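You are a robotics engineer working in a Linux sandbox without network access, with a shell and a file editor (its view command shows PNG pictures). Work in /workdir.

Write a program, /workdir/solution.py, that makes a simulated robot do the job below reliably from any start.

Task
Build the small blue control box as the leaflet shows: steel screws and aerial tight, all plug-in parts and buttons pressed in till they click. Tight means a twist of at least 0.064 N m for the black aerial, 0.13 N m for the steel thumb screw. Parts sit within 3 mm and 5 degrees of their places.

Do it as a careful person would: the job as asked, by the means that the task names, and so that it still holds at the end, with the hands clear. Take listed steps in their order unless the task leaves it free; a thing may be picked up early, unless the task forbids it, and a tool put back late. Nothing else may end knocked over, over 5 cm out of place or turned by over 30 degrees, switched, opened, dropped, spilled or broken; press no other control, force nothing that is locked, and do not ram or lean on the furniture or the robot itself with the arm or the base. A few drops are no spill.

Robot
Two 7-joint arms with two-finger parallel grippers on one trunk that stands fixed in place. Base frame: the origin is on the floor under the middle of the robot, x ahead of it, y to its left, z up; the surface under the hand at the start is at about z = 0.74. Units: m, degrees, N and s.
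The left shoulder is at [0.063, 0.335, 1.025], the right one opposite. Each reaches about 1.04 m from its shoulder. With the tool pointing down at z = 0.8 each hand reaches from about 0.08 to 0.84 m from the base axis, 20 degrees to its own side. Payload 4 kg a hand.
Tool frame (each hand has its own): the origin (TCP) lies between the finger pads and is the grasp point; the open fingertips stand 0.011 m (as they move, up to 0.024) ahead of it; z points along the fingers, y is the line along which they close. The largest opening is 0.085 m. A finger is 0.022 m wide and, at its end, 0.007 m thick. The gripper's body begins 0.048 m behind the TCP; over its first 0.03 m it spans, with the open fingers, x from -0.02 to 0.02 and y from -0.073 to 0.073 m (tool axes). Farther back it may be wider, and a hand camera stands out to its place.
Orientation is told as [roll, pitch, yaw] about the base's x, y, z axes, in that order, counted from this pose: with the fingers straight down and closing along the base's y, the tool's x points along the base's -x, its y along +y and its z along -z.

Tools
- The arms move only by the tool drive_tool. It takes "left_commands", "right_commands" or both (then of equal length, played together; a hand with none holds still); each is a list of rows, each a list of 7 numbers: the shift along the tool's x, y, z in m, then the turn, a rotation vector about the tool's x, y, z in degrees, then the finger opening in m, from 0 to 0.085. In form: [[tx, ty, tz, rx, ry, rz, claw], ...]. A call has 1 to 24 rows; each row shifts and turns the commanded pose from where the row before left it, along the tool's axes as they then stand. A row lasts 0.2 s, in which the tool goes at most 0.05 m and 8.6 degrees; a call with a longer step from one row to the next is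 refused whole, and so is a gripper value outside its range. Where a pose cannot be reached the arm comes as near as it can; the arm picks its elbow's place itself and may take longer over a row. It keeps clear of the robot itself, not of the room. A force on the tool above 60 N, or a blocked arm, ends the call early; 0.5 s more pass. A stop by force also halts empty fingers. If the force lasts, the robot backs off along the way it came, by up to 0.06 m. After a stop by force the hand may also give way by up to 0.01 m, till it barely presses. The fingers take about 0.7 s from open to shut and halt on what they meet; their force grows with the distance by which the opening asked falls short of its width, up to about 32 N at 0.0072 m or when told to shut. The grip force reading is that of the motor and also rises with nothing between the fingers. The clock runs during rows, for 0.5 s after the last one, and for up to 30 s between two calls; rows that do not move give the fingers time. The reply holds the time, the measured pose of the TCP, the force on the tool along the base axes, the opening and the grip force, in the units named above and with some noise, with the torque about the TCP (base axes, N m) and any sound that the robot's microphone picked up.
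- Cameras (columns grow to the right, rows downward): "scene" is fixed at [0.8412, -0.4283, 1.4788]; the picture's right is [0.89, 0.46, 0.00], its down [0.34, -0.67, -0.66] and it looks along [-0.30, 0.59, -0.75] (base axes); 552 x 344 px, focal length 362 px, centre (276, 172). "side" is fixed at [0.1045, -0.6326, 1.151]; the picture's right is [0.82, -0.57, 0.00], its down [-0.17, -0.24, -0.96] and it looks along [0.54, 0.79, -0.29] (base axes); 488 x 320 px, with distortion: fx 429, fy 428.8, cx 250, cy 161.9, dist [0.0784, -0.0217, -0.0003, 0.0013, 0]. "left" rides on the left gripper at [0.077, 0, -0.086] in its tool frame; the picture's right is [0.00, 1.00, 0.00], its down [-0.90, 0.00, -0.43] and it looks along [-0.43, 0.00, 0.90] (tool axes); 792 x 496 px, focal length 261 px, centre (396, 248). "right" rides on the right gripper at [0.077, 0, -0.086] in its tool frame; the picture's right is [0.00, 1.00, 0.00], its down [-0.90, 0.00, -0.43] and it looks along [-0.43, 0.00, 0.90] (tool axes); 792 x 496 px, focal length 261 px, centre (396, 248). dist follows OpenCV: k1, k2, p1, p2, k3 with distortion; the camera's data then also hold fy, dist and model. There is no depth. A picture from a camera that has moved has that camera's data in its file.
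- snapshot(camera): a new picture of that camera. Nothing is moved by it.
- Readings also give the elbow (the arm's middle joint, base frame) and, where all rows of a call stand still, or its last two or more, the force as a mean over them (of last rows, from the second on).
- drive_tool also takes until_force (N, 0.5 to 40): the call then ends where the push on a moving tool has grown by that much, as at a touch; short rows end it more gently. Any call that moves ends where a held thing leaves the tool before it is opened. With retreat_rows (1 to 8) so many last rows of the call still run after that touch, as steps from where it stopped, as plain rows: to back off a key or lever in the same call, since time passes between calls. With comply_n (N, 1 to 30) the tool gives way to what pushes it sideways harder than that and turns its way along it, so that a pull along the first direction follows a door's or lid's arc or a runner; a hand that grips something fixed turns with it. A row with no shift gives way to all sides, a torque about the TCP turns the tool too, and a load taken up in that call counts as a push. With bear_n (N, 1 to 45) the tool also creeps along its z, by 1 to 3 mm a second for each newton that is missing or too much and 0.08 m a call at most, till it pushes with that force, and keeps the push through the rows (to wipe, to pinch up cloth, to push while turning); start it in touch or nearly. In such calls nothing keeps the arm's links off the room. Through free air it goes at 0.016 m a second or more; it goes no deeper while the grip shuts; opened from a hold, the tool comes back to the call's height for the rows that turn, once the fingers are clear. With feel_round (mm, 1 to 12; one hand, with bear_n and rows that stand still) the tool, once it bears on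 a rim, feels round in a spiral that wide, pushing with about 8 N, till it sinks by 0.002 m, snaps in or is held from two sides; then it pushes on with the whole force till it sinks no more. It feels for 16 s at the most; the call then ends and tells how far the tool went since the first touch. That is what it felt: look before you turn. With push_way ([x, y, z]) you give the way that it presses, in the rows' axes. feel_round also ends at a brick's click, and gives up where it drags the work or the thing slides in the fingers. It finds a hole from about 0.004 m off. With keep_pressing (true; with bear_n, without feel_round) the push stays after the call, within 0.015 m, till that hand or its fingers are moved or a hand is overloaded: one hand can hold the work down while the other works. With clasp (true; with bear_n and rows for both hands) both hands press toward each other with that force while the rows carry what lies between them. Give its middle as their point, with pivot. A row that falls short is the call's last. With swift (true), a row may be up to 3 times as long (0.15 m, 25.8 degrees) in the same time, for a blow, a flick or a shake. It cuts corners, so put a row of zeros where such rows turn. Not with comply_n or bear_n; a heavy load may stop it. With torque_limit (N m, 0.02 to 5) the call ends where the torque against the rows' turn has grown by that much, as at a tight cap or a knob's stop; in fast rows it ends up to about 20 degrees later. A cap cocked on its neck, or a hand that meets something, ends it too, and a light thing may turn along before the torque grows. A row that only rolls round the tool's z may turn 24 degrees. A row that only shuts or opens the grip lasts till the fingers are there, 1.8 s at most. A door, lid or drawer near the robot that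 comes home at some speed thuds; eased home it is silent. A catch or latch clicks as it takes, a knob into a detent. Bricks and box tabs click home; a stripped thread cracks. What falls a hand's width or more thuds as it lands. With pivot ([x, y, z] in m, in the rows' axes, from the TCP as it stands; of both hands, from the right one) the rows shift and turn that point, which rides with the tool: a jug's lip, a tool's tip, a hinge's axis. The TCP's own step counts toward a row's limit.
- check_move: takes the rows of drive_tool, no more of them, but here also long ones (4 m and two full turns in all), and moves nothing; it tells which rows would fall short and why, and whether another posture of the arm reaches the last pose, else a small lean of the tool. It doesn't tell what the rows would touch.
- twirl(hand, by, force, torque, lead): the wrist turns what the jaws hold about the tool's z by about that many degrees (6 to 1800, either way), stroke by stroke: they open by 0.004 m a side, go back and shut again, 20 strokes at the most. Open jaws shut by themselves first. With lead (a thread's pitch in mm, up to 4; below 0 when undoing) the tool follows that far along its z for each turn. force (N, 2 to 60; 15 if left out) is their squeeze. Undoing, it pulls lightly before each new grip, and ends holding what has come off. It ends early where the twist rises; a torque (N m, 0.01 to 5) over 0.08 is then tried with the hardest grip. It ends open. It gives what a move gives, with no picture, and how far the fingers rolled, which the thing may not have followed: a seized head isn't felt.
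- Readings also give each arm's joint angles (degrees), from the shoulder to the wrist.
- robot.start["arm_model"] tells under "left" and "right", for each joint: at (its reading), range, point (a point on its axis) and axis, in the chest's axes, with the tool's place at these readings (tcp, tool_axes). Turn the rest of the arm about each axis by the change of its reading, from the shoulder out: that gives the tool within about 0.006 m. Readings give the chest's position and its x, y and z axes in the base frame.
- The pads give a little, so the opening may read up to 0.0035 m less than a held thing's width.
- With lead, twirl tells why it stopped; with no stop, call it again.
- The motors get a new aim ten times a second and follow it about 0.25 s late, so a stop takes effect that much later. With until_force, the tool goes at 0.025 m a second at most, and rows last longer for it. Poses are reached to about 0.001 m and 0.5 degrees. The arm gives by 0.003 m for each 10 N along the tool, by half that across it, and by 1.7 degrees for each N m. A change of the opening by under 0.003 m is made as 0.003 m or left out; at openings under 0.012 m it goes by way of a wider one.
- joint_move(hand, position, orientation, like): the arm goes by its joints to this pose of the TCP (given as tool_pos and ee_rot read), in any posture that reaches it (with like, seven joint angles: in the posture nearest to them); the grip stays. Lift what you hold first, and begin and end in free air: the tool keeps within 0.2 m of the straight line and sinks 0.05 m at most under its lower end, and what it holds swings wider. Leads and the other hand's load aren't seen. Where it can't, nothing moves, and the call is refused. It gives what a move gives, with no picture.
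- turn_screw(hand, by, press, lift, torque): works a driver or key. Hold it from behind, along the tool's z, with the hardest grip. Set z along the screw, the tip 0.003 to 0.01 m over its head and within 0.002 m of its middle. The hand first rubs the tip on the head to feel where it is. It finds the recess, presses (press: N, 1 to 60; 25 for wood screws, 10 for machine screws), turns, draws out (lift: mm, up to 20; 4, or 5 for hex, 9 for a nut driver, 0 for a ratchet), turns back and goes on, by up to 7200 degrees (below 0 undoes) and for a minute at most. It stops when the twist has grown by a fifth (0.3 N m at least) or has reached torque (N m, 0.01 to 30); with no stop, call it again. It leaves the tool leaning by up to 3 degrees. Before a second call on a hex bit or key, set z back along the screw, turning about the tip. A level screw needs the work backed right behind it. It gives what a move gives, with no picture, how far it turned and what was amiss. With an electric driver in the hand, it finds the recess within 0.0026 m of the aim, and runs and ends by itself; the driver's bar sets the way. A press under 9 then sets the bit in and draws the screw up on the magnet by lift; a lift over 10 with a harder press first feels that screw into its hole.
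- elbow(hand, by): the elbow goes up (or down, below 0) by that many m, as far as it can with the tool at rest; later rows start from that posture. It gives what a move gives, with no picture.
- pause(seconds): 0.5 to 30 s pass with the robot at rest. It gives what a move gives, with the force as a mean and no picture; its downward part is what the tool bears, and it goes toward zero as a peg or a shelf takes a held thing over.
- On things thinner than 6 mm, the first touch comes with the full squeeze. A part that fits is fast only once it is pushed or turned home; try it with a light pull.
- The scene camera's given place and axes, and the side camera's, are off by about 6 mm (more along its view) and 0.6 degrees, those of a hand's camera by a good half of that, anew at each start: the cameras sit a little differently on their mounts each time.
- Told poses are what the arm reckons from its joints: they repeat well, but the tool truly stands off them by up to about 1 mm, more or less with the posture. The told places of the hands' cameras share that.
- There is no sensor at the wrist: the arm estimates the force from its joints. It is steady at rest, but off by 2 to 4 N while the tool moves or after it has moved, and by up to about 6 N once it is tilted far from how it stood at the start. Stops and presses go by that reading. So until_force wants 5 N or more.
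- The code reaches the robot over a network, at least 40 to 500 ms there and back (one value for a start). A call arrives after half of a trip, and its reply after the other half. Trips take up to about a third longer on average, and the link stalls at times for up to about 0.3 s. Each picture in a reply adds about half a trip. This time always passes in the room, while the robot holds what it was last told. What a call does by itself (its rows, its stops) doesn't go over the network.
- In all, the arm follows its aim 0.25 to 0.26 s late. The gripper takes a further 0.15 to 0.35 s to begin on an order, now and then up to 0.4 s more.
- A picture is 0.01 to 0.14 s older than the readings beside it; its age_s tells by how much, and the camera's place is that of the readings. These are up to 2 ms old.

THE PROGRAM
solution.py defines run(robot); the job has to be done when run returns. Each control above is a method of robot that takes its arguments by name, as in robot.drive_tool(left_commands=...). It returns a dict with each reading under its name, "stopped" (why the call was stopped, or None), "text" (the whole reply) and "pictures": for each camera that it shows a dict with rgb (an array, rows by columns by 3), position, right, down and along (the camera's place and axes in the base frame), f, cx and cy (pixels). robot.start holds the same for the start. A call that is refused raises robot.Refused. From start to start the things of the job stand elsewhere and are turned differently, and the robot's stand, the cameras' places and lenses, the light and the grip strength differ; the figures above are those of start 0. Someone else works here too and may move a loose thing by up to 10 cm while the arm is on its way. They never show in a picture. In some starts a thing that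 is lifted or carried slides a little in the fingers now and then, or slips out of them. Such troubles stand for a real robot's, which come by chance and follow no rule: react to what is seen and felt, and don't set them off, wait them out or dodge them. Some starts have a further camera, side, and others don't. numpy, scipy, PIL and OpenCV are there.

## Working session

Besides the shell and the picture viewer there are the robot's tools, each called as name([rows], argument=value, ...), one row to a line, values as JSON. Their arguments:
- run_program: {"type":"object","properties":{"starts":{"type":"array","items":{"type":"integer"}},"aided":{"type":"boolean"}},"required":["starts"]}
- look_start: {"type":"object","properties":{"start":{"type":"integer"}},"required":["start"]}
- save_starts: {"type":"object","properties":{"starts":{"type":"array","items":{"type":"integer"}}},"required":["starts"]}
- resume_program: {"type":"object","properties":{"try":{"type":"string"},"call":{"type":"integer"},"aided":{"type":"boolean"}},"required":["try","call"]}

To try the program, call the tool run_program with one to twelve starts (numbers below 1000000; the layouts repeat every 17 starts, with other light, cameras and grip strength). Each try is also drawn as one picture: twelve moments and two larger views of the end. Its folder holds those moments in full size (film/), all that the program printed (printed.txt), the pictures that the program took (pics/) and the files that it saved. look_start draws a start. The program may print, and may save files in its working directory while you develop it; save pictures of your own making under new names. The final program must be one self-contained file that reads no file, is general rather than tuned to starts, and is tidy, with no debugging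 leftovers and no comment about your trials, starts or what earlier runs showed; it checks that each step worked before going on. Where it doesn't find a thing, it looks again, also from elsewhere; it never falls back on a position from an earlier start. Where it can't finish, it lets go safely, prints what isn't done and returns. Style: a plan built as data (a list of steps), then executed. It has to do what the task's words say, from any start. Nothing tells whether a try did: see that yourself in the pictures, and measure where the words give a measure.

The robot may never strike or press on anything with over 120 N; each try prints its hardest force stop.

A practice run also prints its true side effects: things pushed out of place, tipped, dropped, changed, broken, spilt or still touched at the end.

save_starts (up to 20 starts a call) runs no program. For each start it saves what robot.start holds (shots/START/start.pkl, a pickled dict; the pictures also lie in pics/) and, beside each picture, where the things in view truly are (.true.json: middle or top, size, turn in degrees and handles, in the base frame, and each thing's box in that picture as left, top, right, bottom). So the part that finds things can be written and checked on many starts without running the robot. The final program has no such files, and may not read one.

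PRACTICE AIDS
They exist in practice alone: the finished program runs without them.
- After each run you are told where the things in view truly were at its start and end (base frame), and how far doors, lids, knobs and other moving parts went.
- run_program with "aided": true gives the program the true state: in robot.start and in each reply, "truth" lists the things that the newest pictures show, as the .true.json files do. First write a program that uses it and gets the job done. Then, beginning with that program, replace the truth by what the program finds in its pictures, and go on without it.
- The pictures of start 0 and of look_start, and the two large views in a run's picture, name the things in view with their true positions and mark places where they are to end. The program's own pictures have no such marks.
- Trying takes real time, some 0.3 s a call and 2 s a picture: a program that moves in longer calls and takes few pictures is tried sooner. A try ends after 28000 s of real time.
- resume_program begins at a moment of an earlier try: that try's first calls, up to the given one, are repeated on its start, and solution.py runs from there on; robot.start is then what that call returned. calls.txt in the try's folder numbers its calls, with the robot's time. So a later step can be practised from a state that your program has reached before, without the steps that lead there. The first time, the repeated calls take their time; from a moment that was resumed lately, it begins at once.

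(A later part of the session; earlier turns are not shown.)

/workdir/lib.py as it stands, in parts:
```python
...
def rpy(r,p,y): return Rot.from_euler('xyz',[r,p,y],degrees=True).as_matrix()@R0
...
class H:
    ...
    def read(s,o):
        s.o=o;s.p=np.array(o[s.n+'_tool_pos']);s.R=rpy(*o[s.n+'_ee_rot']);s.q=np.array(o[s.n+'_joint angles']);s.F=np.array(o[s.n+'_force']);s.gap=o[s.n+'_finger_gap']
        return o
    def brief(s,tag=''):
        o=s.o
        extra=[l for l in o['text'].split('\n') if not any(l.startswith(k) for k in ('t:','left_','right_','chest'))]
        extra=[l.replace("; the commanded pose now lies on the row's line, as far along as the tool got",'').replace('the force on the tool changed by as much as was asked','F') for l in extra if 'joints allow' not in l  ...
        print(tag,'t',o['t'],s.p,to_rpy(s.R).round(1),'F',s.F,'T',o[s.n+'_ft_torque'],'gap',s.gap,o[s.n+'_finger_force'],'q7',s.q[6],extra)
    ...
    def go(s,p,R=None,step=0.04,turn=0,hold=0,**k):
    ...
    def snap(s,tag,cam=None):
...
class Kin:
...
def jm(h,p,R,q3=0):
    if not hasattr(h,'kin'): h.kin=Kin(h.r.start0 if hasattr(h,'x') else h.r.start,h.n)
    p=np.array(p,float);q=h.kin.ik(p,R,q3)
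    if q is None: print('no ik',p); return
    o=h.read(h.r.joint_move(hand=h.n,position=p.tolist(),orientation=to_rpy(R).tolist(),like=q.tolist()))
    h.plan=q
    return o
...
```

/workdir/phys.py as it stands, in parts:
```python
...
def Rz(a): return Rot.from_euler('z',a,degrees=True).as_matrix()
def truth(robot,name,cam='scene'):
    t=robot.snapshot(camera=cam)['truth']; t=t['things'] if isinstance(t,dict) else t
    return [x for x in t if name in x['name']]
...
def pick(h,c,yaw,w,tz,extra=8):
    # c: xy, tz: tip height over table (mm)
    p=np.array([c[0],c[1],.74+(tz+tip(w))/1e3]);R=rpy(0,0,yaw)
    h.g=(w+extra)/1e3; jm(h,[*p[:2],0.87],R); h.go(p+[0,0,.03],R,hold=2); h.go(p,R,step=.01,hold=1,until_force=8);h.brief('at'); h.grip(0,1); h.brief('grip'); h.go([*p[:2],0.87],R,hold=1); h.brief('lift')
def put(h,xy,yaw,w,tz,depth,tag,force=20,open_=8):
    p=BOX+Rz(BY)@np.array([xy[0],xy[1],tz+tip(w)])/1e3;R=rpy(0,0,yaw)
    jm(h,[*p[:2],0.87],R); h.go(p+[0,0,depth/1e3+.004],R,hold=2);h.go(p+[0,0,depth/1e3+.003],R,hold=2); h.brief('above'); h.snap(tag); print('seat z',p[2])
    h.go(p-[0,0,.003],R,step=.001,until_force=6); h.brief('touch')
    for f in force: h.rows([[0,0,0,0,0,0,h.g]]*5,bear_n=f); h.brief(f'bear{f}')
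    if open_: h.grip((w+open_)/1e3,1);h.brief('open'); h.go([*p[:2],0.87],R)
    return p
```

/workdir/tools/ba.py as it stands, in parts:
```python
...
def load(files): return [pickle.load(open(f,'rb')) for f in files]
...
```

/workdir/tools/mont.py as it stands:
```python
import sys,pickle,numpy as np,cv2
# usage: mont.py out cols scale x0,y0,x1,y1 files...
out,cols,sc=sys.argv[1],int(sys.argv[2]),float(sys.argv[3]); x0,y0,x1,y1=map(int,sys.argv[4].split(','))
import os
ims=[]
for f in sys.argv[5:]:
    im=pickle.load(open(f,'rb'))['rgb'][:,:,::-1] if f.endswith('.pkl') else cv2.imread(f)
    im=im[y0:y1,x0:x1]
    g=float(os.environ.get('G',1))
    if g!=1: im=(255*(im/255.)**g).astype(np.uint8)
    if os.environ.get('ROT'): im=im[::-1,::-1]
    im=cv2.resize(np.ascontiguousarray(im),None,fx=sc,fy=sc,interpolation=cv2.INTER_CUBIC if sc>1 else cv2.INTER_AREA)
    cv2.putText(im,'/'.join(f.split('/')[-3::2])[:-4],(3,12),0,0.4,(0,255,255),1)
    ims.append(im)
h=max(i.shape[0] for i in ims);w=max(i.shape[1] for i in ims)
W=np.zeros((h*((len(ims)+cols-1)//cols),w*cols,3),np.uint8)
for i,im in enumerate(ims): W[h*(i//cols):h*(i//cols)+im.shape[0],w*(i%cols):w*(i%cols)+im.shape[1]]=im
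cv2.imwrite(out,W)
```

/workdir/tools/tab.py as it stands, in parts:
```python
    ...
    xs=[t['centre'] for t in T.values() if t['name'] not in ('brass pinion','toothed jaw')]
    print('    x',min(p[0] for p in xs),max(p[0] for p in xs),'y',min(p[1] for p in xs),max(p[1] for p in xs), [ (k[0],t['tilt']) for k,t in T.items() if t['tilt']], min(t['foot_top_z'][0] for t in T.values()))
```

View /workdir/view/m.png

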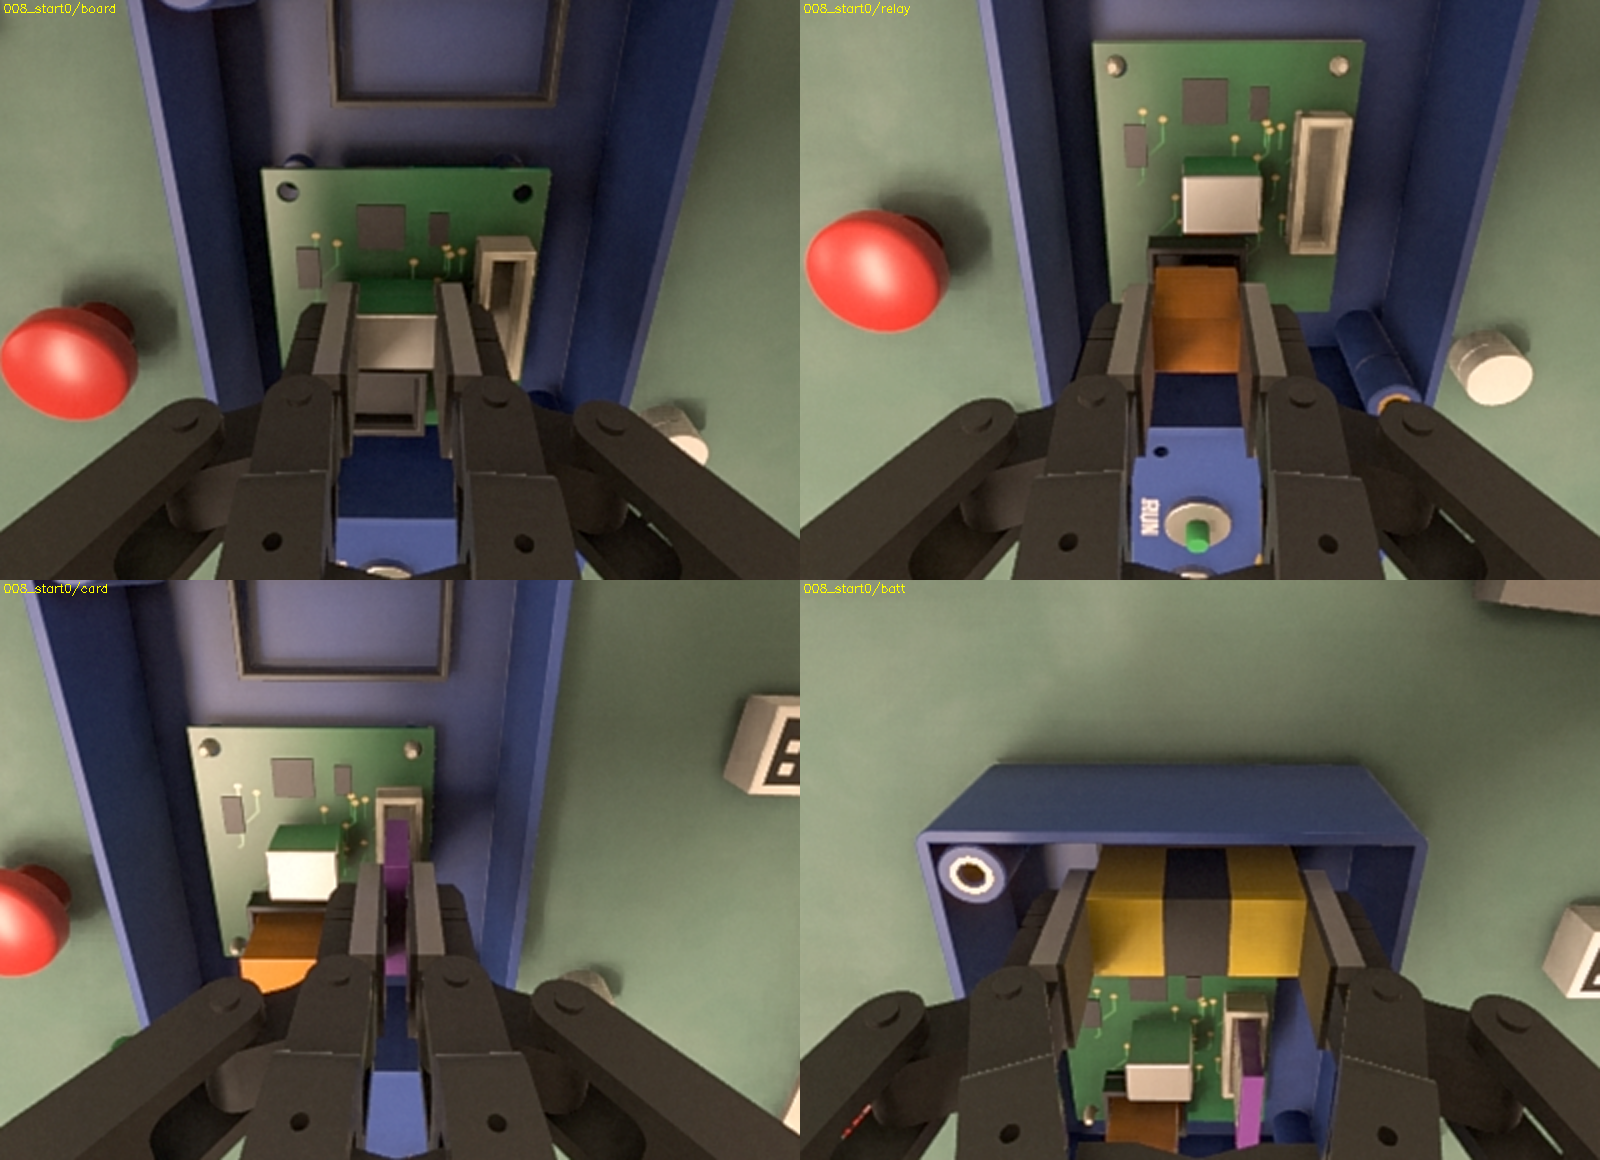

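View /workdir/view/m2.png

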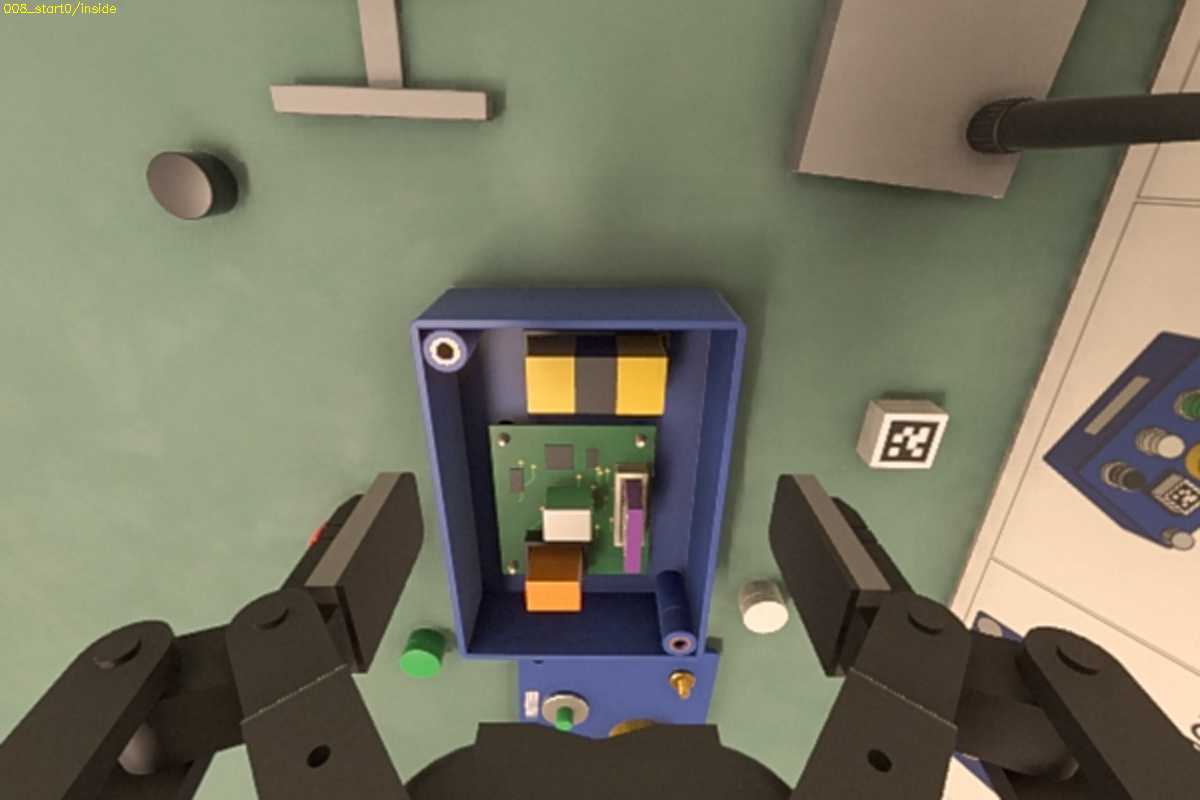

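```bash
cd /workdir && python - <<'E'
import re
s=open('lib.py').read()
s=s.replace("h.kin=Kin(h.r.start0 if hasattr(h,'x') else h.r.start,h.n)","h.kin=Kin(h.r.start if 'arm_model' in h.r.start else pickle.load(open('/workdir/shots/0/start.pkl','rb')),h.n)")
open('lib.py','w').write(s)
E
cat > solution.py <<'E'
import sys; sys.path.insert(0,'/workdir')
from phys import *
def show(robot,*names):
    t=truth(robot,'')
    print([(x['name'],x['centre'],x['yaw'],x['tilt'],x['foot_top_z']) for x in t if any(n in x['name'] for n in names)])
def run(robot):
    print(list(robot.start.keys()))
    L=H(robot,'left')
    show(robot,'box','screw')
    c=np.array([.6215,-.1353,0])+Rz(-91.1)@np.array([-.004,.018,0])
    pick(L,c,-91.1,38,12,10); put(L,(-4,18),BY,38,50,10,'lid',(10,20))
    show(robot,'box','screw')
    s=[x for x in truth(robot,'screw')][0]['centre']
    pick(L,s,BY,18,15,12); put(L,(69,44),BY,18,44+15,8,'screw',(5,),open_=0)
    for i in range(3):
        L.read(robot.twirl(hand='left',by=720,force=20,torque=0.18,lead=1.0)); L.brief('twirl')
        show(robot,'box','screw')
        if 'twist' in L.o['text']: break
    L.g=0.03; L.go(L.p+[0,0,.04]); L.snap('screwed')
E
```

```text
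(no output)
```

resume_program(try="008_start0", call=62, aided=true)

```text
start 0: the program ran to its end; ended at 204 s after 35 calls; force stops 1, the hardest at 71 N; side effects: none; picture: runs/009_start0/film.png
truly, at the start (base frame, m): blue control box middle [0.6, 0.059, 0.762], turned -88.0 degrees; circuit board middle [0.435, 0.255, 0.75], turned 138.0 degrees; blue box lid middle [0.622, -0.136, 0.756], turned -91.0 degrees; orange relay middle [0.408, 0.013, 0.753], turned -117.0 degrees; radio card middle [0.694, 0.285, 0.759], turned -95.0 degrees; battery pack middle [0.455, 0.112, 0.754], turned -77.0 degrees; steel thumb screw middle [0.522, 0.33, 0.752], turned -149.0 degrees; steel thumb screw middle [0.633, 0.369, 0.752], turned 15.0 degrees; marker tile middle [0.737, 0.082, 0.747], turned -90.0 degrees; green run button middle [0.515, -0.066, 0.747], turned -106.0 degrees; white home button middle [0.695, -0.023, 0.747], turned -151.0 degrees; black grip button middle [0.459, 0.172, 0.747], turned -23.0 degrees; red stop mushroom middle [0.495, 0.015, 0.754], turned -73.0 degrees; black aerial middle [0.729, 0.199, 0.791], turned -95.0 degrees; board rest middle [0.53, 0.225, 0.746], turned -90.0 degrees; small parts holder middle [0.712, 0.256, 0.751], turned -95.0 degrees
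truly, at the end (base frame, m): blue control box middle [0.596, 0.108, 0.762], turned -88.0 degrees; circuit board middle [0.592, 0.092, 0.762], turned -88.0 degrees; blue box lid middle [0.601, 0.016, 0.776], turned 67.0 degrees; orange relay middle [0.585, 0.067, 0.77], turned -89.0 degrees; radio card middle [0.617, 0.097, 0.769], turned -89.0 degrees; battery pack middle [0.601, 0.16, 0.76], turned -89.0 degrees; steel thumb screw middle [0.673, -0.04, 0.752], turned -143.0 degrees; steel thumb screw middle [0.633, 0.369, 0.752], turned 15.0 degrees; marker tile middle [0.737, 0.082, 0.747], turned -90.0 degrees; green run button middle [0.515, -0.066, 0.747], turned -106.0 degrees; white home button middle [0.695, -0.023, 0.747], turned -151.0 degrees; black grip button middle [0.459, 0.172, 0.747], turned -23.0 degrees; red stop mushroom middle [0.495, 0.015, 0.754], turned -73.0 degrees; black aerial middle [0.729, 0.199, 0.791], turned -95.0 degrees; control box leaflet middle [0.888, 0.062, 0.873], turned -87.0 degrees; brass pinion middle [0.525, -0.345, 0.75], turned -90.0 degrees
q7 -90.0 []
grip t 161.2 [0.5223 0.3298 0.7795] [ -0.    0.1 -87.9] F [ 0.2  0.  -1. ] T [0.12, 0.03, 0.11] gap 0.0177 31.6 q7 -90.3 []
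lift t 162.7 [0.5223 0.3304 0.8705] [ -0.1  -0.2 -88.4] F [ 1.4 -0.9  0.2] T [0.31, 0.23, 0.0] gap 0.0177 31.6 q7 -89.5 []
above t 169.5 [ 0.6553 -0.0137  0.8842] [  1.2  -3.2 -88.5] F [0.6 0.1 3.1] T [0.1, 0.25, -0.14] gap 0.0177 31.9 q7 -119.6 ['stopped in row 4 (left hand): the arm was blocked (hand on something outside); the commanded pose is now the measured one']
seat z 0.8230027252154033
touch t 171.9 [ 0.6561 -0.0129  0.8841] [  1.2  -2.8 -88.5] F [0.  0.7 0.8] T [-0.03, 0.09, -0.02] gap 0.0177 31.8 q7 -119.6 ['stopped in row 7 (left hand): F']
bear5 t 173.7 [ 0.6573 -0.0118  0.884 ] [  1.3  -3.1 -88.5] F [0.3 1.5 4.7] T [-0.16, 0.2, -0.11] gap 0.0177 32.0 q7 -119.5 []
twirl t 197.5 [ 0.6571 -0.0148  0.8658] [  1.8   2.1 161.6] F [ 0.   0.9 -0.4] T [0.0, 0.03, 0.01] gap 0.0 25.6 q7 -14.2 ['fingers rolled: 290.0', 'strokes: 2', 'stopped: the grip shut on nothing']
[('blue control box', [0.596, 0.108, 0.762], -88.0, 0, [0.74, 0.784]), ('blue box lid', [0.601, 0.016, 0.776], 67.0, 154, [0.72, 0.833]), ('steel thumb screw', [0.673, -0.04, 0.752], -143.0, 180, [0.74, 0.765]), ('steel thumb screw', [0.633, 0.369, 0.752], 15.0, 0, [0.74, 0.765]), ('control box leaflet', [0.888, 0.062, 0.873], -87.0, 0, [0.74, 1.005])]
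twirl t 200.1 [ 0.657  -0.0149  0.8658] [  1.8   2.1 161.6] F [ 0.   0.9 -0.5] T [-0.02, 0.05, 0.0] gap 0.0 25.4 q7 -14.2 ['fingers rolled: 0.0', 'strokes: 0', 'stopped: the jaws are shut, and hold nothing']
[('blue control box', [0.596, 0.108, 0.762], -88.0, 0, [0.74, 0.784]), ('blue box lid', [0.601, 0.016, 0.776], 67.0, 154, [0.72, 0.833]), ('steel thumb screw', [0.673, -0.04, 0.752], -143.0, 180, [0.74, 0.765]), ('steel thumb screw', [0.633, 0.369, 0.752], 15.0, 0, [0.74, 0.765]), ('control box leaflet', [0.888, 0.062, 0.873], -87.0, 0, [0.74, 1.005])]
twirl t 202.6 [ 0.657  -0.0149  0.8658] [  1.8   2.1 161.6] F [ 0.   0.8 -0.4] T [0.0, 0.04, 0.01] gap 0.0 26.1 q7 -14.2 ['fingers rolled: 0.0', 'strokes: 0', 'stopped: the jaws are shut, and hold nothing']
[('blue control box', [0.596, 0.108, 0.762], -88.0, 0, [0.74, 0.784]), ('blue box lid', [0.601, 0.016, 0.776], 67.0, 154, [0.72, 0.833]), ('steel thumb screw', [0.673, -0.04, 0.752], -143.0, 180, [0.74, 0.765]), ('steel thumb screw', [0.633, 0.369, 0.752], 15.0, 0, [0.74, 0.765]), ('control box leaflet', [0.888, 0.062, 0.873], -87.0, 0, [0.74, 1.005])]
```

```bash
cd /workdir && head -16 runs/009_start0/printed.txt | cut -c1-600
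```

```text
['stopped', 'text', 't', 'left_tool_pos', 'left_ee_rot', 'left_force', 'left_mean force', 'left_ft_torque', 'left_finger_gap', 'left_finger_force', 'left_joint angles', 'left_elbow', 'right_tool_pos', 'right_ee_rot', 'right_force', 'right_mean force', 'right_ft_torque', 'right_finger_gap', 'right_finger_force', 'right_joint angles', 'right_elbow', "left joints allow a turn about the tool's z of", 'chest position', 'chest axes', 'truth', 'pictures', 'arm_model']
[('blue control box', [0.6, 0.059, 0.762], -88.0, 0, [0.74, 0.784]), ('blue box lid', [0.622, -0.136, 0.756], -91.0, 0, [0.74, 0.772]), ('steel thumb screw', [0.522, 0.33, 0.752], -149.0, 0, [0.74, 0.765]), ('steel thumb screw', [0.633, 0.369, 0.752], 15.0, 0, [0.74, 0.765])]
no ik [ 0.6396 -0.1316  0.87  ]
at t 132.6 [ 0.6364 -0.1242  0.7905] [  0.5  -0.1 -91.2] F [ 0.1  0.2 -0.3] T [0.07, 0.05, 0.07] gap 0.0481 0.0 q7 -126.8 ['left hand out of reach, approached as far as the arm can: row 3 (row 3: joint 4 at its end (1 is at the shoulder); short by 0.009 m and 0.0 degrees)']
grip t 134.3 [ 0.6374 -0.1241  0.7913] [  0.7  -0.2 -91.2] F [0.4 0.8 0.2] T [0.11, -0.15, 0.04] gap 0.0099 32.2 q7 -126.8 []
lift t 136.6 [ 0.6355 -0.1245  0.8099] [  0.6  -0.5 -91.2] F [ 0.1 -1.1 -2.4] T [0.23, -0.04, -0.09] gap 0.0099 31.9 q7 -126.7 ['left hand out of reach, approached as far as the arm can: row 1 (row 1: joint 4 at its end (1 is at the shoulder); short by 0.02 m and 1.0 degrees)']
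above t 142.9 [0.6139 0.0722 0.8059] [ -1.9   1.8 -87.9] F [ 0.3  0.8 -0.3] T [0.2, 0.02, -0.05] gap 0.0 26.3 q7 -117.0 ['stopped in row 3 (left hand): the held thing left the tool; the commanded pose is now the measured one']
seat z 0.8124926255457097
touch t 146.0 [0.6175 0.0628 0.8086] [ -0.   -0.1 -88.5] F [ 1.5 -0.3 -1.2] T [0.16, 0.17, -0.11] gap 0.0 25.6 q7 -116.5 []
bear10 t 147.7 [0.6179 0.0635 0.7898] [  0.2  -0.4 -88.6] F [0.  1.7 3.2] T [-0.13, 0.06, -0.08] gap 0.0 26.2 q7 -116.1 []
bear20 t 149.4 [0.6204 0.0662 0.7871] [  0.9  -2.1 -88.8] F [-5.   7.9 18.1] T [-0.98, -0.02, -0.28] gap 0.0 25.4 q7 -114.6 []
open t 151.7 [0.6215 0.0654 0.7907] [  0.7  -2.5 -89. ] F [0.6 1.9 4.8] T [-0.22, 0.16, -0.1] gap 0.0473 0.0 q7 -114.1 []
[('blue control box', [0.596, 0.108, 0.762], -88.0, 0, [0.74, 0.784]), ('blue box lid', [0.589, 0.019, 0.814], 91.0, 109, [0.733, 0.895]), ('steel thumb screw', [0.522, 0.33, 0.752], -149.0, 0, [0.74, 0.765]), ('steel thumb screw', [0.633, 0.369, 0.752], 15.0, 0, [0.74, 0.765])]
at t 159.9 [0.5223 0.3298 0.7794] [  0.    0.1 -88.4] F [ 0.2  0.  -1.3] T [0.15, 0.05, 0.08] gap 0.0299 0.1 q7 -90.0 []
grip t 161.2 [0.5223 0.3298 0.7795] [ -0.    0.1 -87.9] F [ 0.2  0.  -1. ] T [0.12, 0.03, 0.11] gap 0.0177 31.6 q7 -90.3 []
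lift t 162.7 [0.5223 0.3304 0.8705] [ -0.1  -0.2 -88.4] F [ 1.4 -0.9  0.2] T [0.31, 0.23, 0.0] gap 0.0177 31.6 q7 -89.5 []
```

View /workdir/runs/009_start0/film.png

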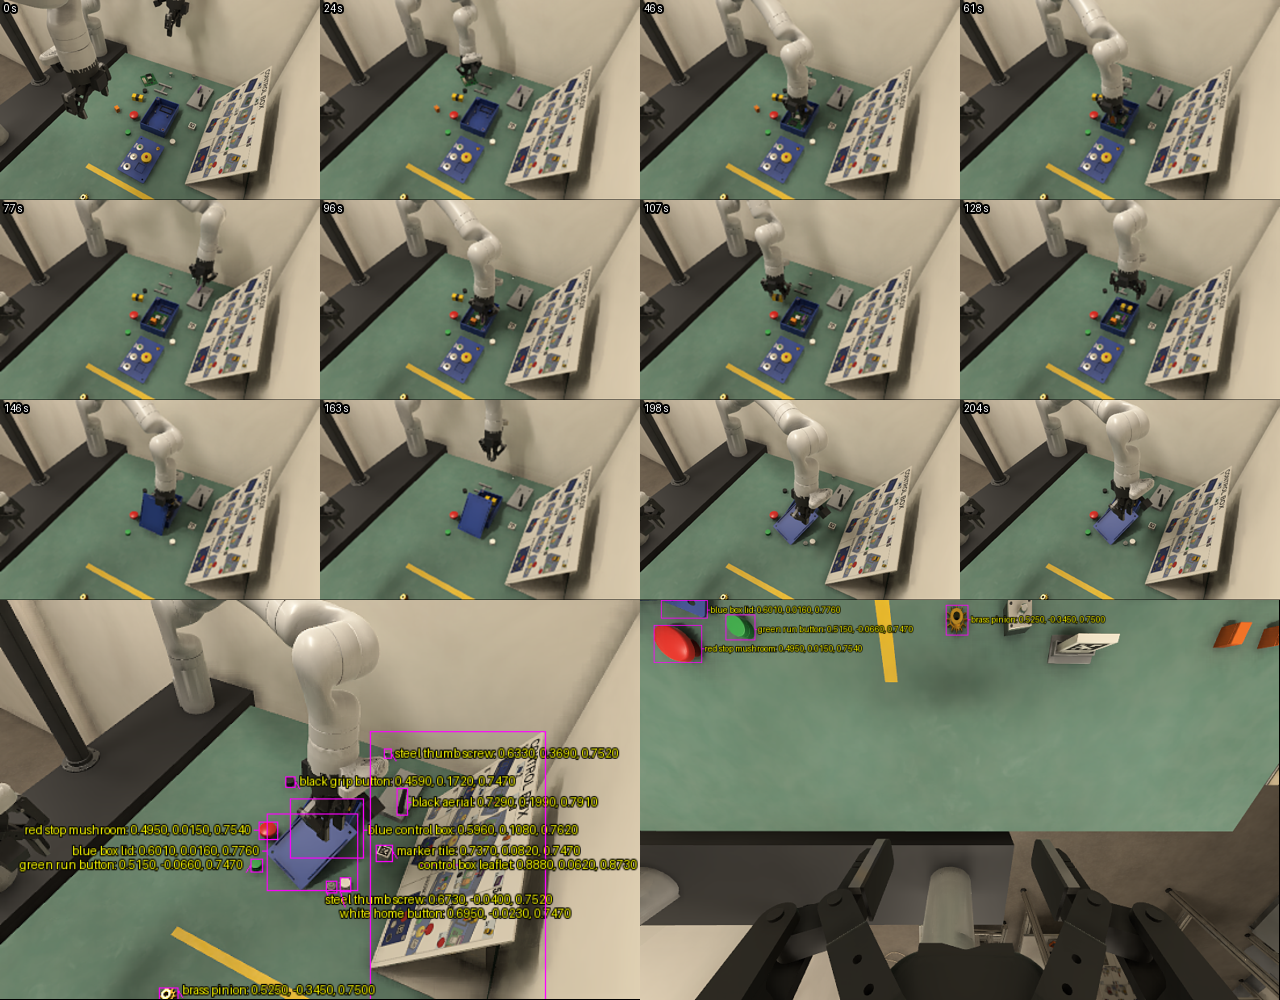

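```bash
cd /workdir && cat > solution.py <<'E'
import sys; sys.path.insert(0,'/workdir')
from phys import *
def show(robot,*names):
    t=truth(robot,'')
    print([(x['name'],x['centre'],x['yaw'],x['tilt'],x['foot_top_z']) for x in t if any(n in x['name'] for n in names)])
def run(robot):
    L=H(robot,'left');R=H(robot,'right')
    jm(L,[.45,.30,.95],rpy(0,0,-90))
    c=np.array([.6215,-.1353,0])+Rz(-91.1)@np.array([-.004,.018,0])
    pick(R,c,-91.1,38,12,10); put(R,(-4,18),BY,38,50,10,'lid',(10,20))
    jm(R,[.45,-.25,.95],rpy(0,0,-90))
    show(robot,'box','screw')
    s=[x for x in truth(robot,'screw')][0]['centre']
    pick(L,s,BY,18,15,12); put(L,(69,44),BY,18,39+15,8,'screw',(5,),open_=0)
    for i in range(3):
        L.read(robot.twirl(hand='left',by=720,force=20,torque=0.18,lead=1.0)); L.brief('twirl')
        show(robot,'box','screw')
        if 'twist' in L.o['text']: break
    L.g=0.03; L.go(L.p+[0,0,.04]); L.snap('screwed')
E
```

```text
(no output)
```

resume_program(try="008_start0", call=62, aided=true)

```text
start 0: the program ran to its end; ended at 350 s after 37 calls; force stops 0; side effects: none; picture: runs/010_start0/film.png
truly, at the start (base frame, m): blue control box middle [0.6, 0.059, 0.762], turned -88.0 degrees; circuit board middle [0.435, 0.255, 0.75], turned 138.0 degrees; blue box lid middle [0.622, -0.136, 0.756], turned -91.0 degrees; orange relay middle [0.408, 0.013, 0.753], turned -117.0 degrees; radio card middle [0.694, 0.285, 0.759], turned -95.0 degrees; battery pack middle [0.455, 0.112, 0.754], turned -77.0 degrees; steel thumb screw middle [0.522, 0.33, 0.752], turned -149.0 degrees; steel thumb screw middle [0.633, 0.369, 0.752], turned 15.0 degrees; marker tile middle [0.737, 0.082, 0.747], turned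 -90.0 degrees; green run button middle [0.515, -0.066, 0.747], turned -106.0 degrees; white home button middle [0.695, -0.023, 0.747], turned -151.0 degrees; black grip button middle [0.459, 0.172, 0.747], turned -23.0 degrees; red stop mushroom middle [0.495, 0.015, 0.754], turned -73.0 degrees; black aerial middle [0.729, 0.199, 0.791], turned -95.0 degrees; board rest middle [0.53, 0.225, 0.746], turned -90.0 degrees; small parts holder middle [0.712, 0.256, 0.751], turned -95.0 degrees
truly, at the end (base frame, m): blue control box middle [0.601, 0.059, 0.762], turned -89.0 degrees; circuit board middle [0.598, 0.042, 0.762], turned -89.0 degrees; blue box lid middle [0.601, 0.059, 0.794], turned -89.0 degrees; orange relay middle [0.59, 0.017, 0.77], turned -89.0 degrees; radio card middle [0.623, 0.047, 0.769], turned -89.0 degrees; battery pack middle [0.606, 0.111, 0.76], turned -89.0 degrees; steel thumb screw middle [0.646, -0.009, 0.79], turned -150.0 degrees; steel thumb screw middle [0.633, 0.369, 0.752], turned 15.0 degrees; marker tile middle [0.737, 0.082, 0.747], turned -90.0 degrees; green run button middle [0.515, -0.066, 0.747], turned -106.0 degrees; white home button middle [0.695, -0.023, 0.747], turned -151.0 degrees; black grip button middle [0.459, 0.172, 0.747], turned -23.0 degrees; red stop mushroom middle [0.495, 0.015, 0.754], turned -73.0 degrees; black aerial middle [0.729, 0.199, 0.791], turned -95.0 degrees; brass pinion middle [0.525, -0.345, 0.75], turned -90.0 degrees; control box leaflet middle [0.888, 0.062, 0.873], turned -87.0 degrees
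81]), ('steel thumb screw', [0.522, 0.33, 0.752], -149.0, 0, [0.74, 0.765]), ('steel thumb screw', [0.633, 0.369, 0.752], 15.0, 0, [0.74, 0.765])]
at t 167.2 [0.5221 0.3299 0.779 ] [ -0.2  -0.1 -88.1] F [ 1.5 -0.1 -1.6] T [0.21, 0.23, -0.05] gap 0.0299 0.1 q7 -89.4 []
grip t 168.5 [0.5219 0.3298 0.779 ] [ -0.2  -0.1 -88.1] F [ 1.3 -0.2 -1.4] T [0.2, 0.24, -0.04] gap 0.018 32.1 q7 -89.4 []
lift t 170.0 [0.522  0.3299 0.8702] [  0.2   0.1 -88.6] F [ 0.4  0.4 -1.7] T [0.06, 0.09, -0.04] gap 0.018 31.6 q7 -90.4 []
above t 176.3 [ 0.6457 -0.0081  0.8288] [ -0.1   0.1 -88.3] F [ 0.7  1.3 -1.9] T [-0.07, 0.01, -0.1] gap 0.0177 32.1 q7 -121.0 []
seat z 0.8180027252154032
touch t 179.9 [ 0.646  -0.0085  0.8216] [ -0.2   0.1 -88.3] F [ 0.8  0.7 -0.5] T [-0.15, 0.03, 0.1] gap 0.0177 31.8 q7 -120.9 ['stopped in row 13 (left hand): F']
bear5 t 181.7 [ 0.6461 -0.0085  0.8216] [ -0.2   0.1 -88.3] F [-1.2  1.9  4.6] T [-0.12, 0.12, 0.1] gap 0.0177 32.1 q7 -120.9 []
twirl t 229.9 [ 0.6463 -0.0077  0.8204] [-0.2 -0.1 92.1] F [ 0.1 -0.5 -0.1] T [0.18, -0.02, -0.1] gap 0.0275 0.0 q7 51.1 ['fingers rolled: 720.0', 'strokes: 5']
[('blue control box', [0.6, 0.059, 0.762], -88.0, 0, [0.74, 0.784]), ('blue box lid', [0.6, 0.059, 0.794], -88.0, 0, [0.778, 0.81]), ('steel thumb screw', [0.646, -0.008, 0.794], -149.0, 0, [0.781, 0.806]), ('steel thumb screw', [0.633, 0.369, 0.752], 15.0, 0, [0.74, 0.765]), ('control box leaflet', [0.888, 0.062, 0.873], -87.0, 0, [0.74, 1.005])]
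twirl t 289.6 [ 0.6463 -0.0078  0.8188] [-1.2  0.1 91.4] F [ 2.3  0.3 -1.5] T [0.12, 0.33, -0.17] gap 0.0275 0.1 q7 52.9 ['fingers rolled: 720.0', 'strokes: 6']
[('blue control box', [0.6, 0.059, 0.762], -88.0, 0, [0.74, 0.784]), ('blue box lid', [0.601, 0.059, 0.794], -88.0, 0, [0.778, 0.81]), ('steel thumb screw', [0.647, -0.008, 0.792], -150.0, 0, [0.78, 0.805]), ('steel thumb screw', [0.633, 0.369, 0.752], 15.0, 0, [0.74, 0.765]), ('control box leaflet', [0.888, 0.062, 0.873], -87.0, 0, [0.74, 1.005])]
twirl t 348.4 [ 0.646  -0.0087  0.8183] [-1.7  0.3 91.5] F [ 1.3 -0.2 -0.2] T [0.16, 0.1, -0.02] gap 0.0275 0.0 q7 53.0 ['fingers rolled: 720.0', 'strokes: 6']
[('blue control box', [0.601, 0.059, 0.762], -89.0, 0, [0.74, 0.784]), ('blue box lid', [0.601, 0.059, 0.794], -89.0, 0, [0.778, 0.81]), ('steel thumb screw', [0.646, -0.009, 0.79], -150.0, 0, [0.778, 0.803]), ('steel thumb screw', [0.633, 0.369, 0.752], 15.0, 0, [0.74, 0.765]), ('control box leaflet', [0.888, 0.062, 0.873], -87.0, 0, [0.74, 1.005])]
```

```bash
cd /workdir && d=$(ls -d runs/* | tail -1); echo $d; head -16 $d/printed.txt | cut -c1-400
```

```text
runs/010_start0
at t 138.5 [ 0.6393 -0.1317  0.7749] [  0.    0.1 -90.9] F [ 0.6 -0.5 -0.6] T [-0.04, 0.0, 0.06] gap 0.0484 0.0 q7 69.7 []
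grip t 140.3 [ 0.6393 -0.1316  0.7753] [  0.    0.1 -90.9] F [ 0.5  0.  -0.8] T [-0.14, -0.03, 0.09] gap 0.038 31.6 q7 69.7 []
lift t 141.8 [ 0.6398 -0.1316  0.8702] [  0.1   0.1 -91. ] F [ 0.3 -0.5 -0.9] T [-0.01, -0.08, 0.05] gap 0.038 31.8 q7 69.5 []
above t 146.7 [0.6171 0.0637 0.8254] [  0.    0.2 -88.5] F [ 0.4 -1.3 -1.4] T [0.18, 0.05, 0.18] gap 0.038 31.8 q7 55.7 []
seat z 0.8124926255457097
touch t 150.9 [0.6178 0.0638 0.8135] [  0.    0.  -88.4] F [ 0.3 -2.1  2.8] T [0.18, 0.18, 0.12] gap 0.038 31.8 q7 55.6 []
bear10 t 152.7 [0.6179 0.0638 0.8135] [  0.   -0.1 -88.4] F [-2.2 -3.7  8.9] T [0.08, 0.23, 0.16] gap 0.038 31.4 q7 55.6 []
bear20 t 154.4 [0.618  0.0639 0.8134] [  0.1   0.  -88.3] F [-3.5 -5.2 19.1] T [0.0, 0.56, 0.18] gap 0.038 32.4 q7 55.7 []
open t 156.4 [0.6179 0.0638 0.8134] [  0.1  -0.1 -88.4] F [ 0.8 -1.  -0.7] T [0.27, -0.04, 0.12] gap 0.0461 0.0 q7 55.6 []
[('blue control box', [0.6, 0.059, 0.762], -88.0, 0, [0.74, 0.784]), ('blue box lid', [0.6, 0.059, 0.794], -88.0, 0, [0.778, 0.81]), ('steel thumb screw', [0.522, 0.33, 0.752], -149.0, 0, [0.74, 0.765]), ('steel thumb screw', [0.633, 0.369, 0.752], 15.0, 0, [0.74, 0.765])]
at t 167.2 [0.5221 0.3299 0.779 ] [ -0.2  -0.1 -88.1] F [ 1.5 -0.1 -1.6] T [0.21, 0.23, -0.05] gap 0.0299 0.1 q7 -89.4 []
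grip t 168.5 [0.5219 0.3298 0.779 ] [ -0.2  -0.1 -88.1] F [ 1.3 -0.2 -1.4] T [0.2, 0.24, -0.04] gap 0.018 32.1 q7 -89.4 []
lift t 170.0 [0.522  0.3299 0.8702] [  0.2   0.1 -88.6] F [ 0.4  0.4 -1.7] T [0.06, 0.09, -0.04] gap 0.018 31.6 q7 -90.4 []
above t 176.3 [ 0.6457 -0.0081  0.8288] [ -0.1   0.1 -88.3] F [ 0.7  1.3 -1.9] T [-0.07, 0.01, -0.1] gap 0.0177 32.1 q7 -121.0 []
seat z 0.8180027252154032
touch t 179.9 [ 0.646  -0.0085  0.8216] [ -0.2   0.1 -88.3] F [ 0.8  0.7 -0.5] T [-0.15, 0.03, 0.1] gap 0.0177 31.8 q7 -120.9 ['stopped in row 13 (left hand): F']
```

```bash
cd /workdir && tail -8 runs/010_start0/calls.txt && cat > solution.py <<'E'
import sys; sys.path.insert(0,'/workdir')
from phys import *
def show(robot,*names):
    t=truth(robot,'')
    print([(x['name'],x['centre'],x['yaw'],x['tilt'],x['foot_top_z']) for x in t if any(n in x['name'] for n in names)])
def run(robot):
    L=H(robot,'left');R=H(robot,'right')
    for i in range(3):
        L.read(robot.twirl(hand='left',by=720,force=20,torque=0.18,lead=0.8)); L.brief('twirl')
        show(robot,'control box','screw')
        if 'stopped' in L.o['text']: break
    print(L.o['text'])
    L.g=0.03; L.go(L.p+[0,0,.04]); L.snap('screwed')
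E
```

```text
92 229.9 s twirl
93 230.1 s snapshot
94 289.6 s twirl
95 289.8 s snapshot
96 348.4 s twirl
97 348.6 s snapshot
98 349.8 s drive_tool
99 350.0 s snapshot
```

```bash
cd /workdir && G=0.8 python tools/mont.py view/m.png 3 2 230,130,560,420 runs/010_start0/snaps/{lid,screw,screwed}.pkl
```

```text
(no output)
```

View /workdir/view/m.png

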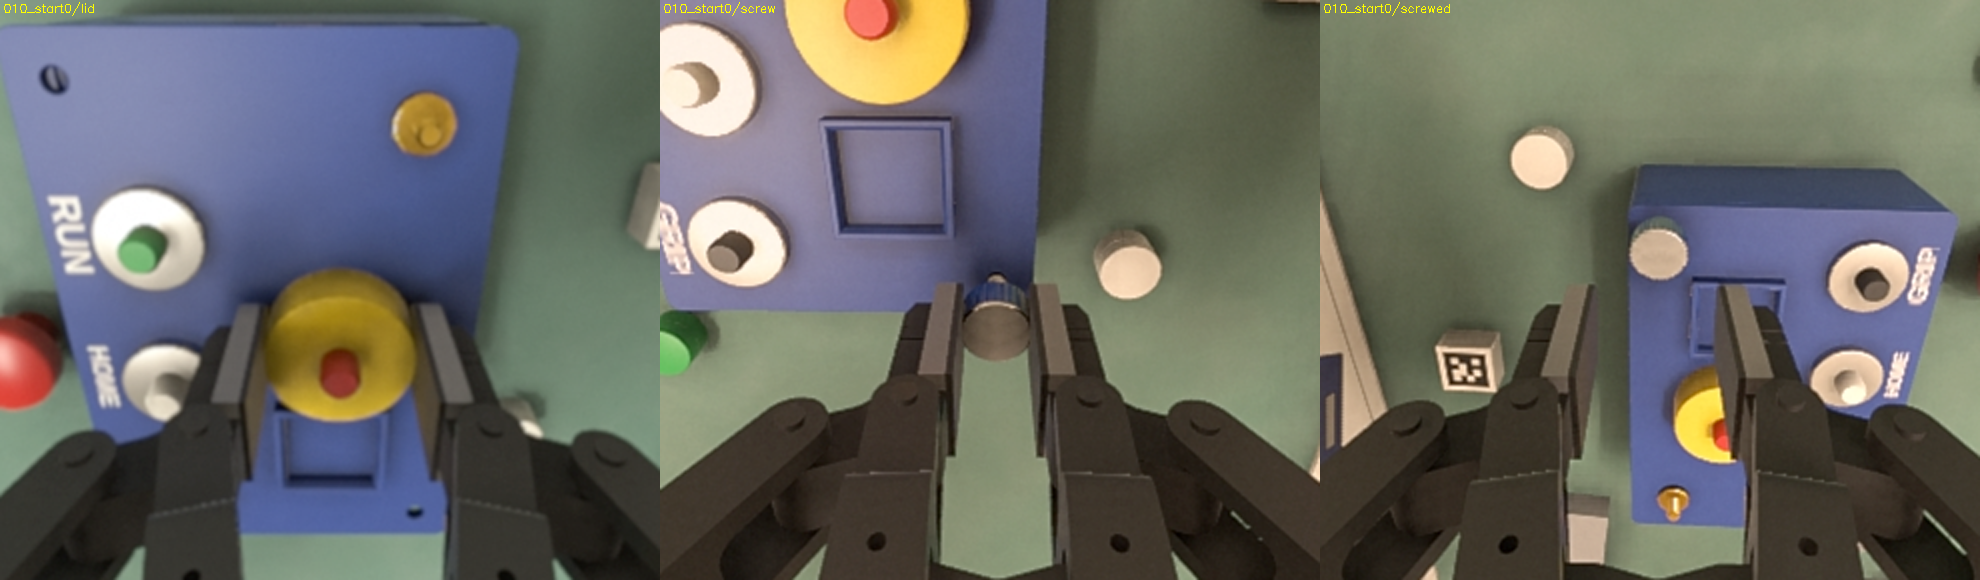

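resume_program(try="010_start0", call=97, aided=true)

```text
start 0: the program ran to its end; ended at 362 s after 4 calls; force stops 0; side effects: none; picture: runs/011_start0/film.png
truly, at the start (base frame, m): blue control box middle [0.6, 0.059, 0.762], turned -88.0 degrees; circuit board middle [0.435, 0.255, 0.75], turned 138.0 degrees; blue box lid middle [0.622, -0.136, 0.756], turned -91.0 degrees; orange relay middle [0.408, 0.013, 0.753], turned -117.0 degrees; radio card middle [0.694, 0.285, 0.759], turned -95.0 degrees; battery pack middle [0.455, 0.112, 0.754], turned -77.0 degrees; steel thumb screw middle [0.522, 0.33, 0.752], turned -149.0 degrees; steel thumb screw middle [0.633, 0.369, 0.752], turned 15.0 degrees; marker tile middle [0.737, 0.082, 0.747], turned -90.0 degrees; green run button middle [0.515, -0.066, 0.747], turned -106.0 degrees; white home button middle [0.695, -0.023, 0.747], turned -151.0 degrees; black grip button middle [0.459, 0.172, 0.747], turned -23.0 degrees; red stop mushroom middle [0.495, 0.015, 0.754], turned -73.0 degrees; black aerial middle [0.729, 0.199, 0.791], turned -95.0 degrees; board rest middle [0.53, 0.225, 0.746], turned -90.0 degrees; small parts holder middle [0.712, 0.256, 0.751], turned -95.0 degrees
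truly, at the end (base frame, m): blue control box middle [0.6, 0.057, 0.762], turned -89.0 degrees; circuit board middle [0.597, 0.041, 0.762], turned -89.0 degrees; blue box lid middle [0.601, 0.057, 0.794], turned -89.0 degrees; orange relay middle [0.59, 0.016, 0.77], turned -89.0 degrees; radio card middle [0.622, 0.046, 0.769], turned -89.0 degrees; battery pack middle [0.605, 0.11, 0.76], turned -89.0 degrees; steel thumb screw middle [0.646, -0.011, 0.79], turned -177.0 degrees; steel thumb screw middle [0.633, 0.369, 0.752], turned 15.0 degrees; marker tile middle [0.737, 0.082, 0.747], turned -90.0 degrees; green run button middle [0.515, -0.066, 0.747], turned -106.0 degrees; white home button middle [0.695, -0.023, 0.747], turned -151.0 degrees; black grip button middle [0.459, 0.172, 0.747], turned -23.0 degrees; red stop mushroom middle [0.495, 0.015, 0.754], turned -73.0 degrees; black aerial middle [0.729, 0.199, 0.791], turned -95.0 degrees; brass pinion middle [0.525, -0.345, 0.75], turned -90.0 degrees; control box leaflet middle [0.888, 0.062, 0.873], turned -87.0 degrees
twirl t 360.0 [ 0.6457 -0.01    0.8178] [-0.8  0.3 64.9] F [ 1.7  0.1 -0.2] T [0.14, 0.22, -0.09] gap 0.0275 0.1 q7 78.2 ['fingers rolled: 11.0', 'strokes: 2', 'stopped: the twist at the wrist rose to the torque asked for']
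[('blue control box', [0.6, 0.057, 0.762], -89.0, 0, [0.74, 0.784]), ('steel thumb screw', [0.646, -0.011, 0.79], -177.0, 0, [0.778, 0.803]), ('steel thumb screw', [0.633, 0.369, 0.752], 15.0, 0, [0.74, 0.765]), ('control box leaflet', [0.888, 0.062, 0.873], -87.0, 0, [0.74, 1.005])]
t: 360.0
left_tool_pos: [0.6457, -0.01, 0.8178]
left_ee_rot: [-0.8, 0.3, 64.9]
left_force: [1.7, 0.1, -0.2]
left_mean force: [1.74, 0.07, -0.28]
left_ft_torque: [0.14, 0.22, -0.09]
left_finger_gap: 0.0275
left_finger_force: 0.1
left_joint angles: [24.3, 63.6, -17.6, 44.5, 16.2, 72.8, 78.2]
left_elbow: [0.405, 0.181, 1.214]
right_tool_pos: [0.4501, -0.2498, 0.9502]
right_ee_rot: [-0.1, 0.1, -90.0]
right_force: [0.7, -1.4, -0.5]
right_mean force: [0.65, -1.46, -0.4]
right_ft_torque: [0.06, 0.03, 0.17]
right_finger_gap: 0.0461
right_finger_force: 0.0
right_joint angles: [10.1, 18.2, -1.6, 103.5, 0.4, 58.4, 78.2]
right_elbow: [0.1901, -0.3119, 1.4252]
chest position: [0.0, -0.0001, 1.0248]
chest axes: [[1.0, 0.0, 0.0], [0.0, 1.0, 0.0], [0.0, 0.0, 1.0]]
fingers rolled: 11.0
strokes: 2
stopped: the twist at the wrist rose to the torque asked for
```

```bash
cd /workdir && cat > solution.py <<'E'
import sys; sys.path.insert(0,'/workdir')
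from phys import *
def show(robot,*names):
    t=truth(robot,'')
    print([(x['name'][:9],x['centre'],x['yaw']) for x in t if any(n in x['name'] for n in names)][:2])
def run(robot):
    L=H(robot,'left');R=H(robot,'right')
    print(truth(robot,'screw')[0])
    show(robot,'blue control box','screw')
    for tq in(0.05,0.1,0.14,0.18,0.22,0.3,0.4,0.6):
        L.read(robot.twirl(hand='left',by=120,force=20,torque=tq,lead=0.8)); L.brief(f'twirl{tq}')
        show(robot,'blue control box','screw')
E
```

```text
(no output)
```

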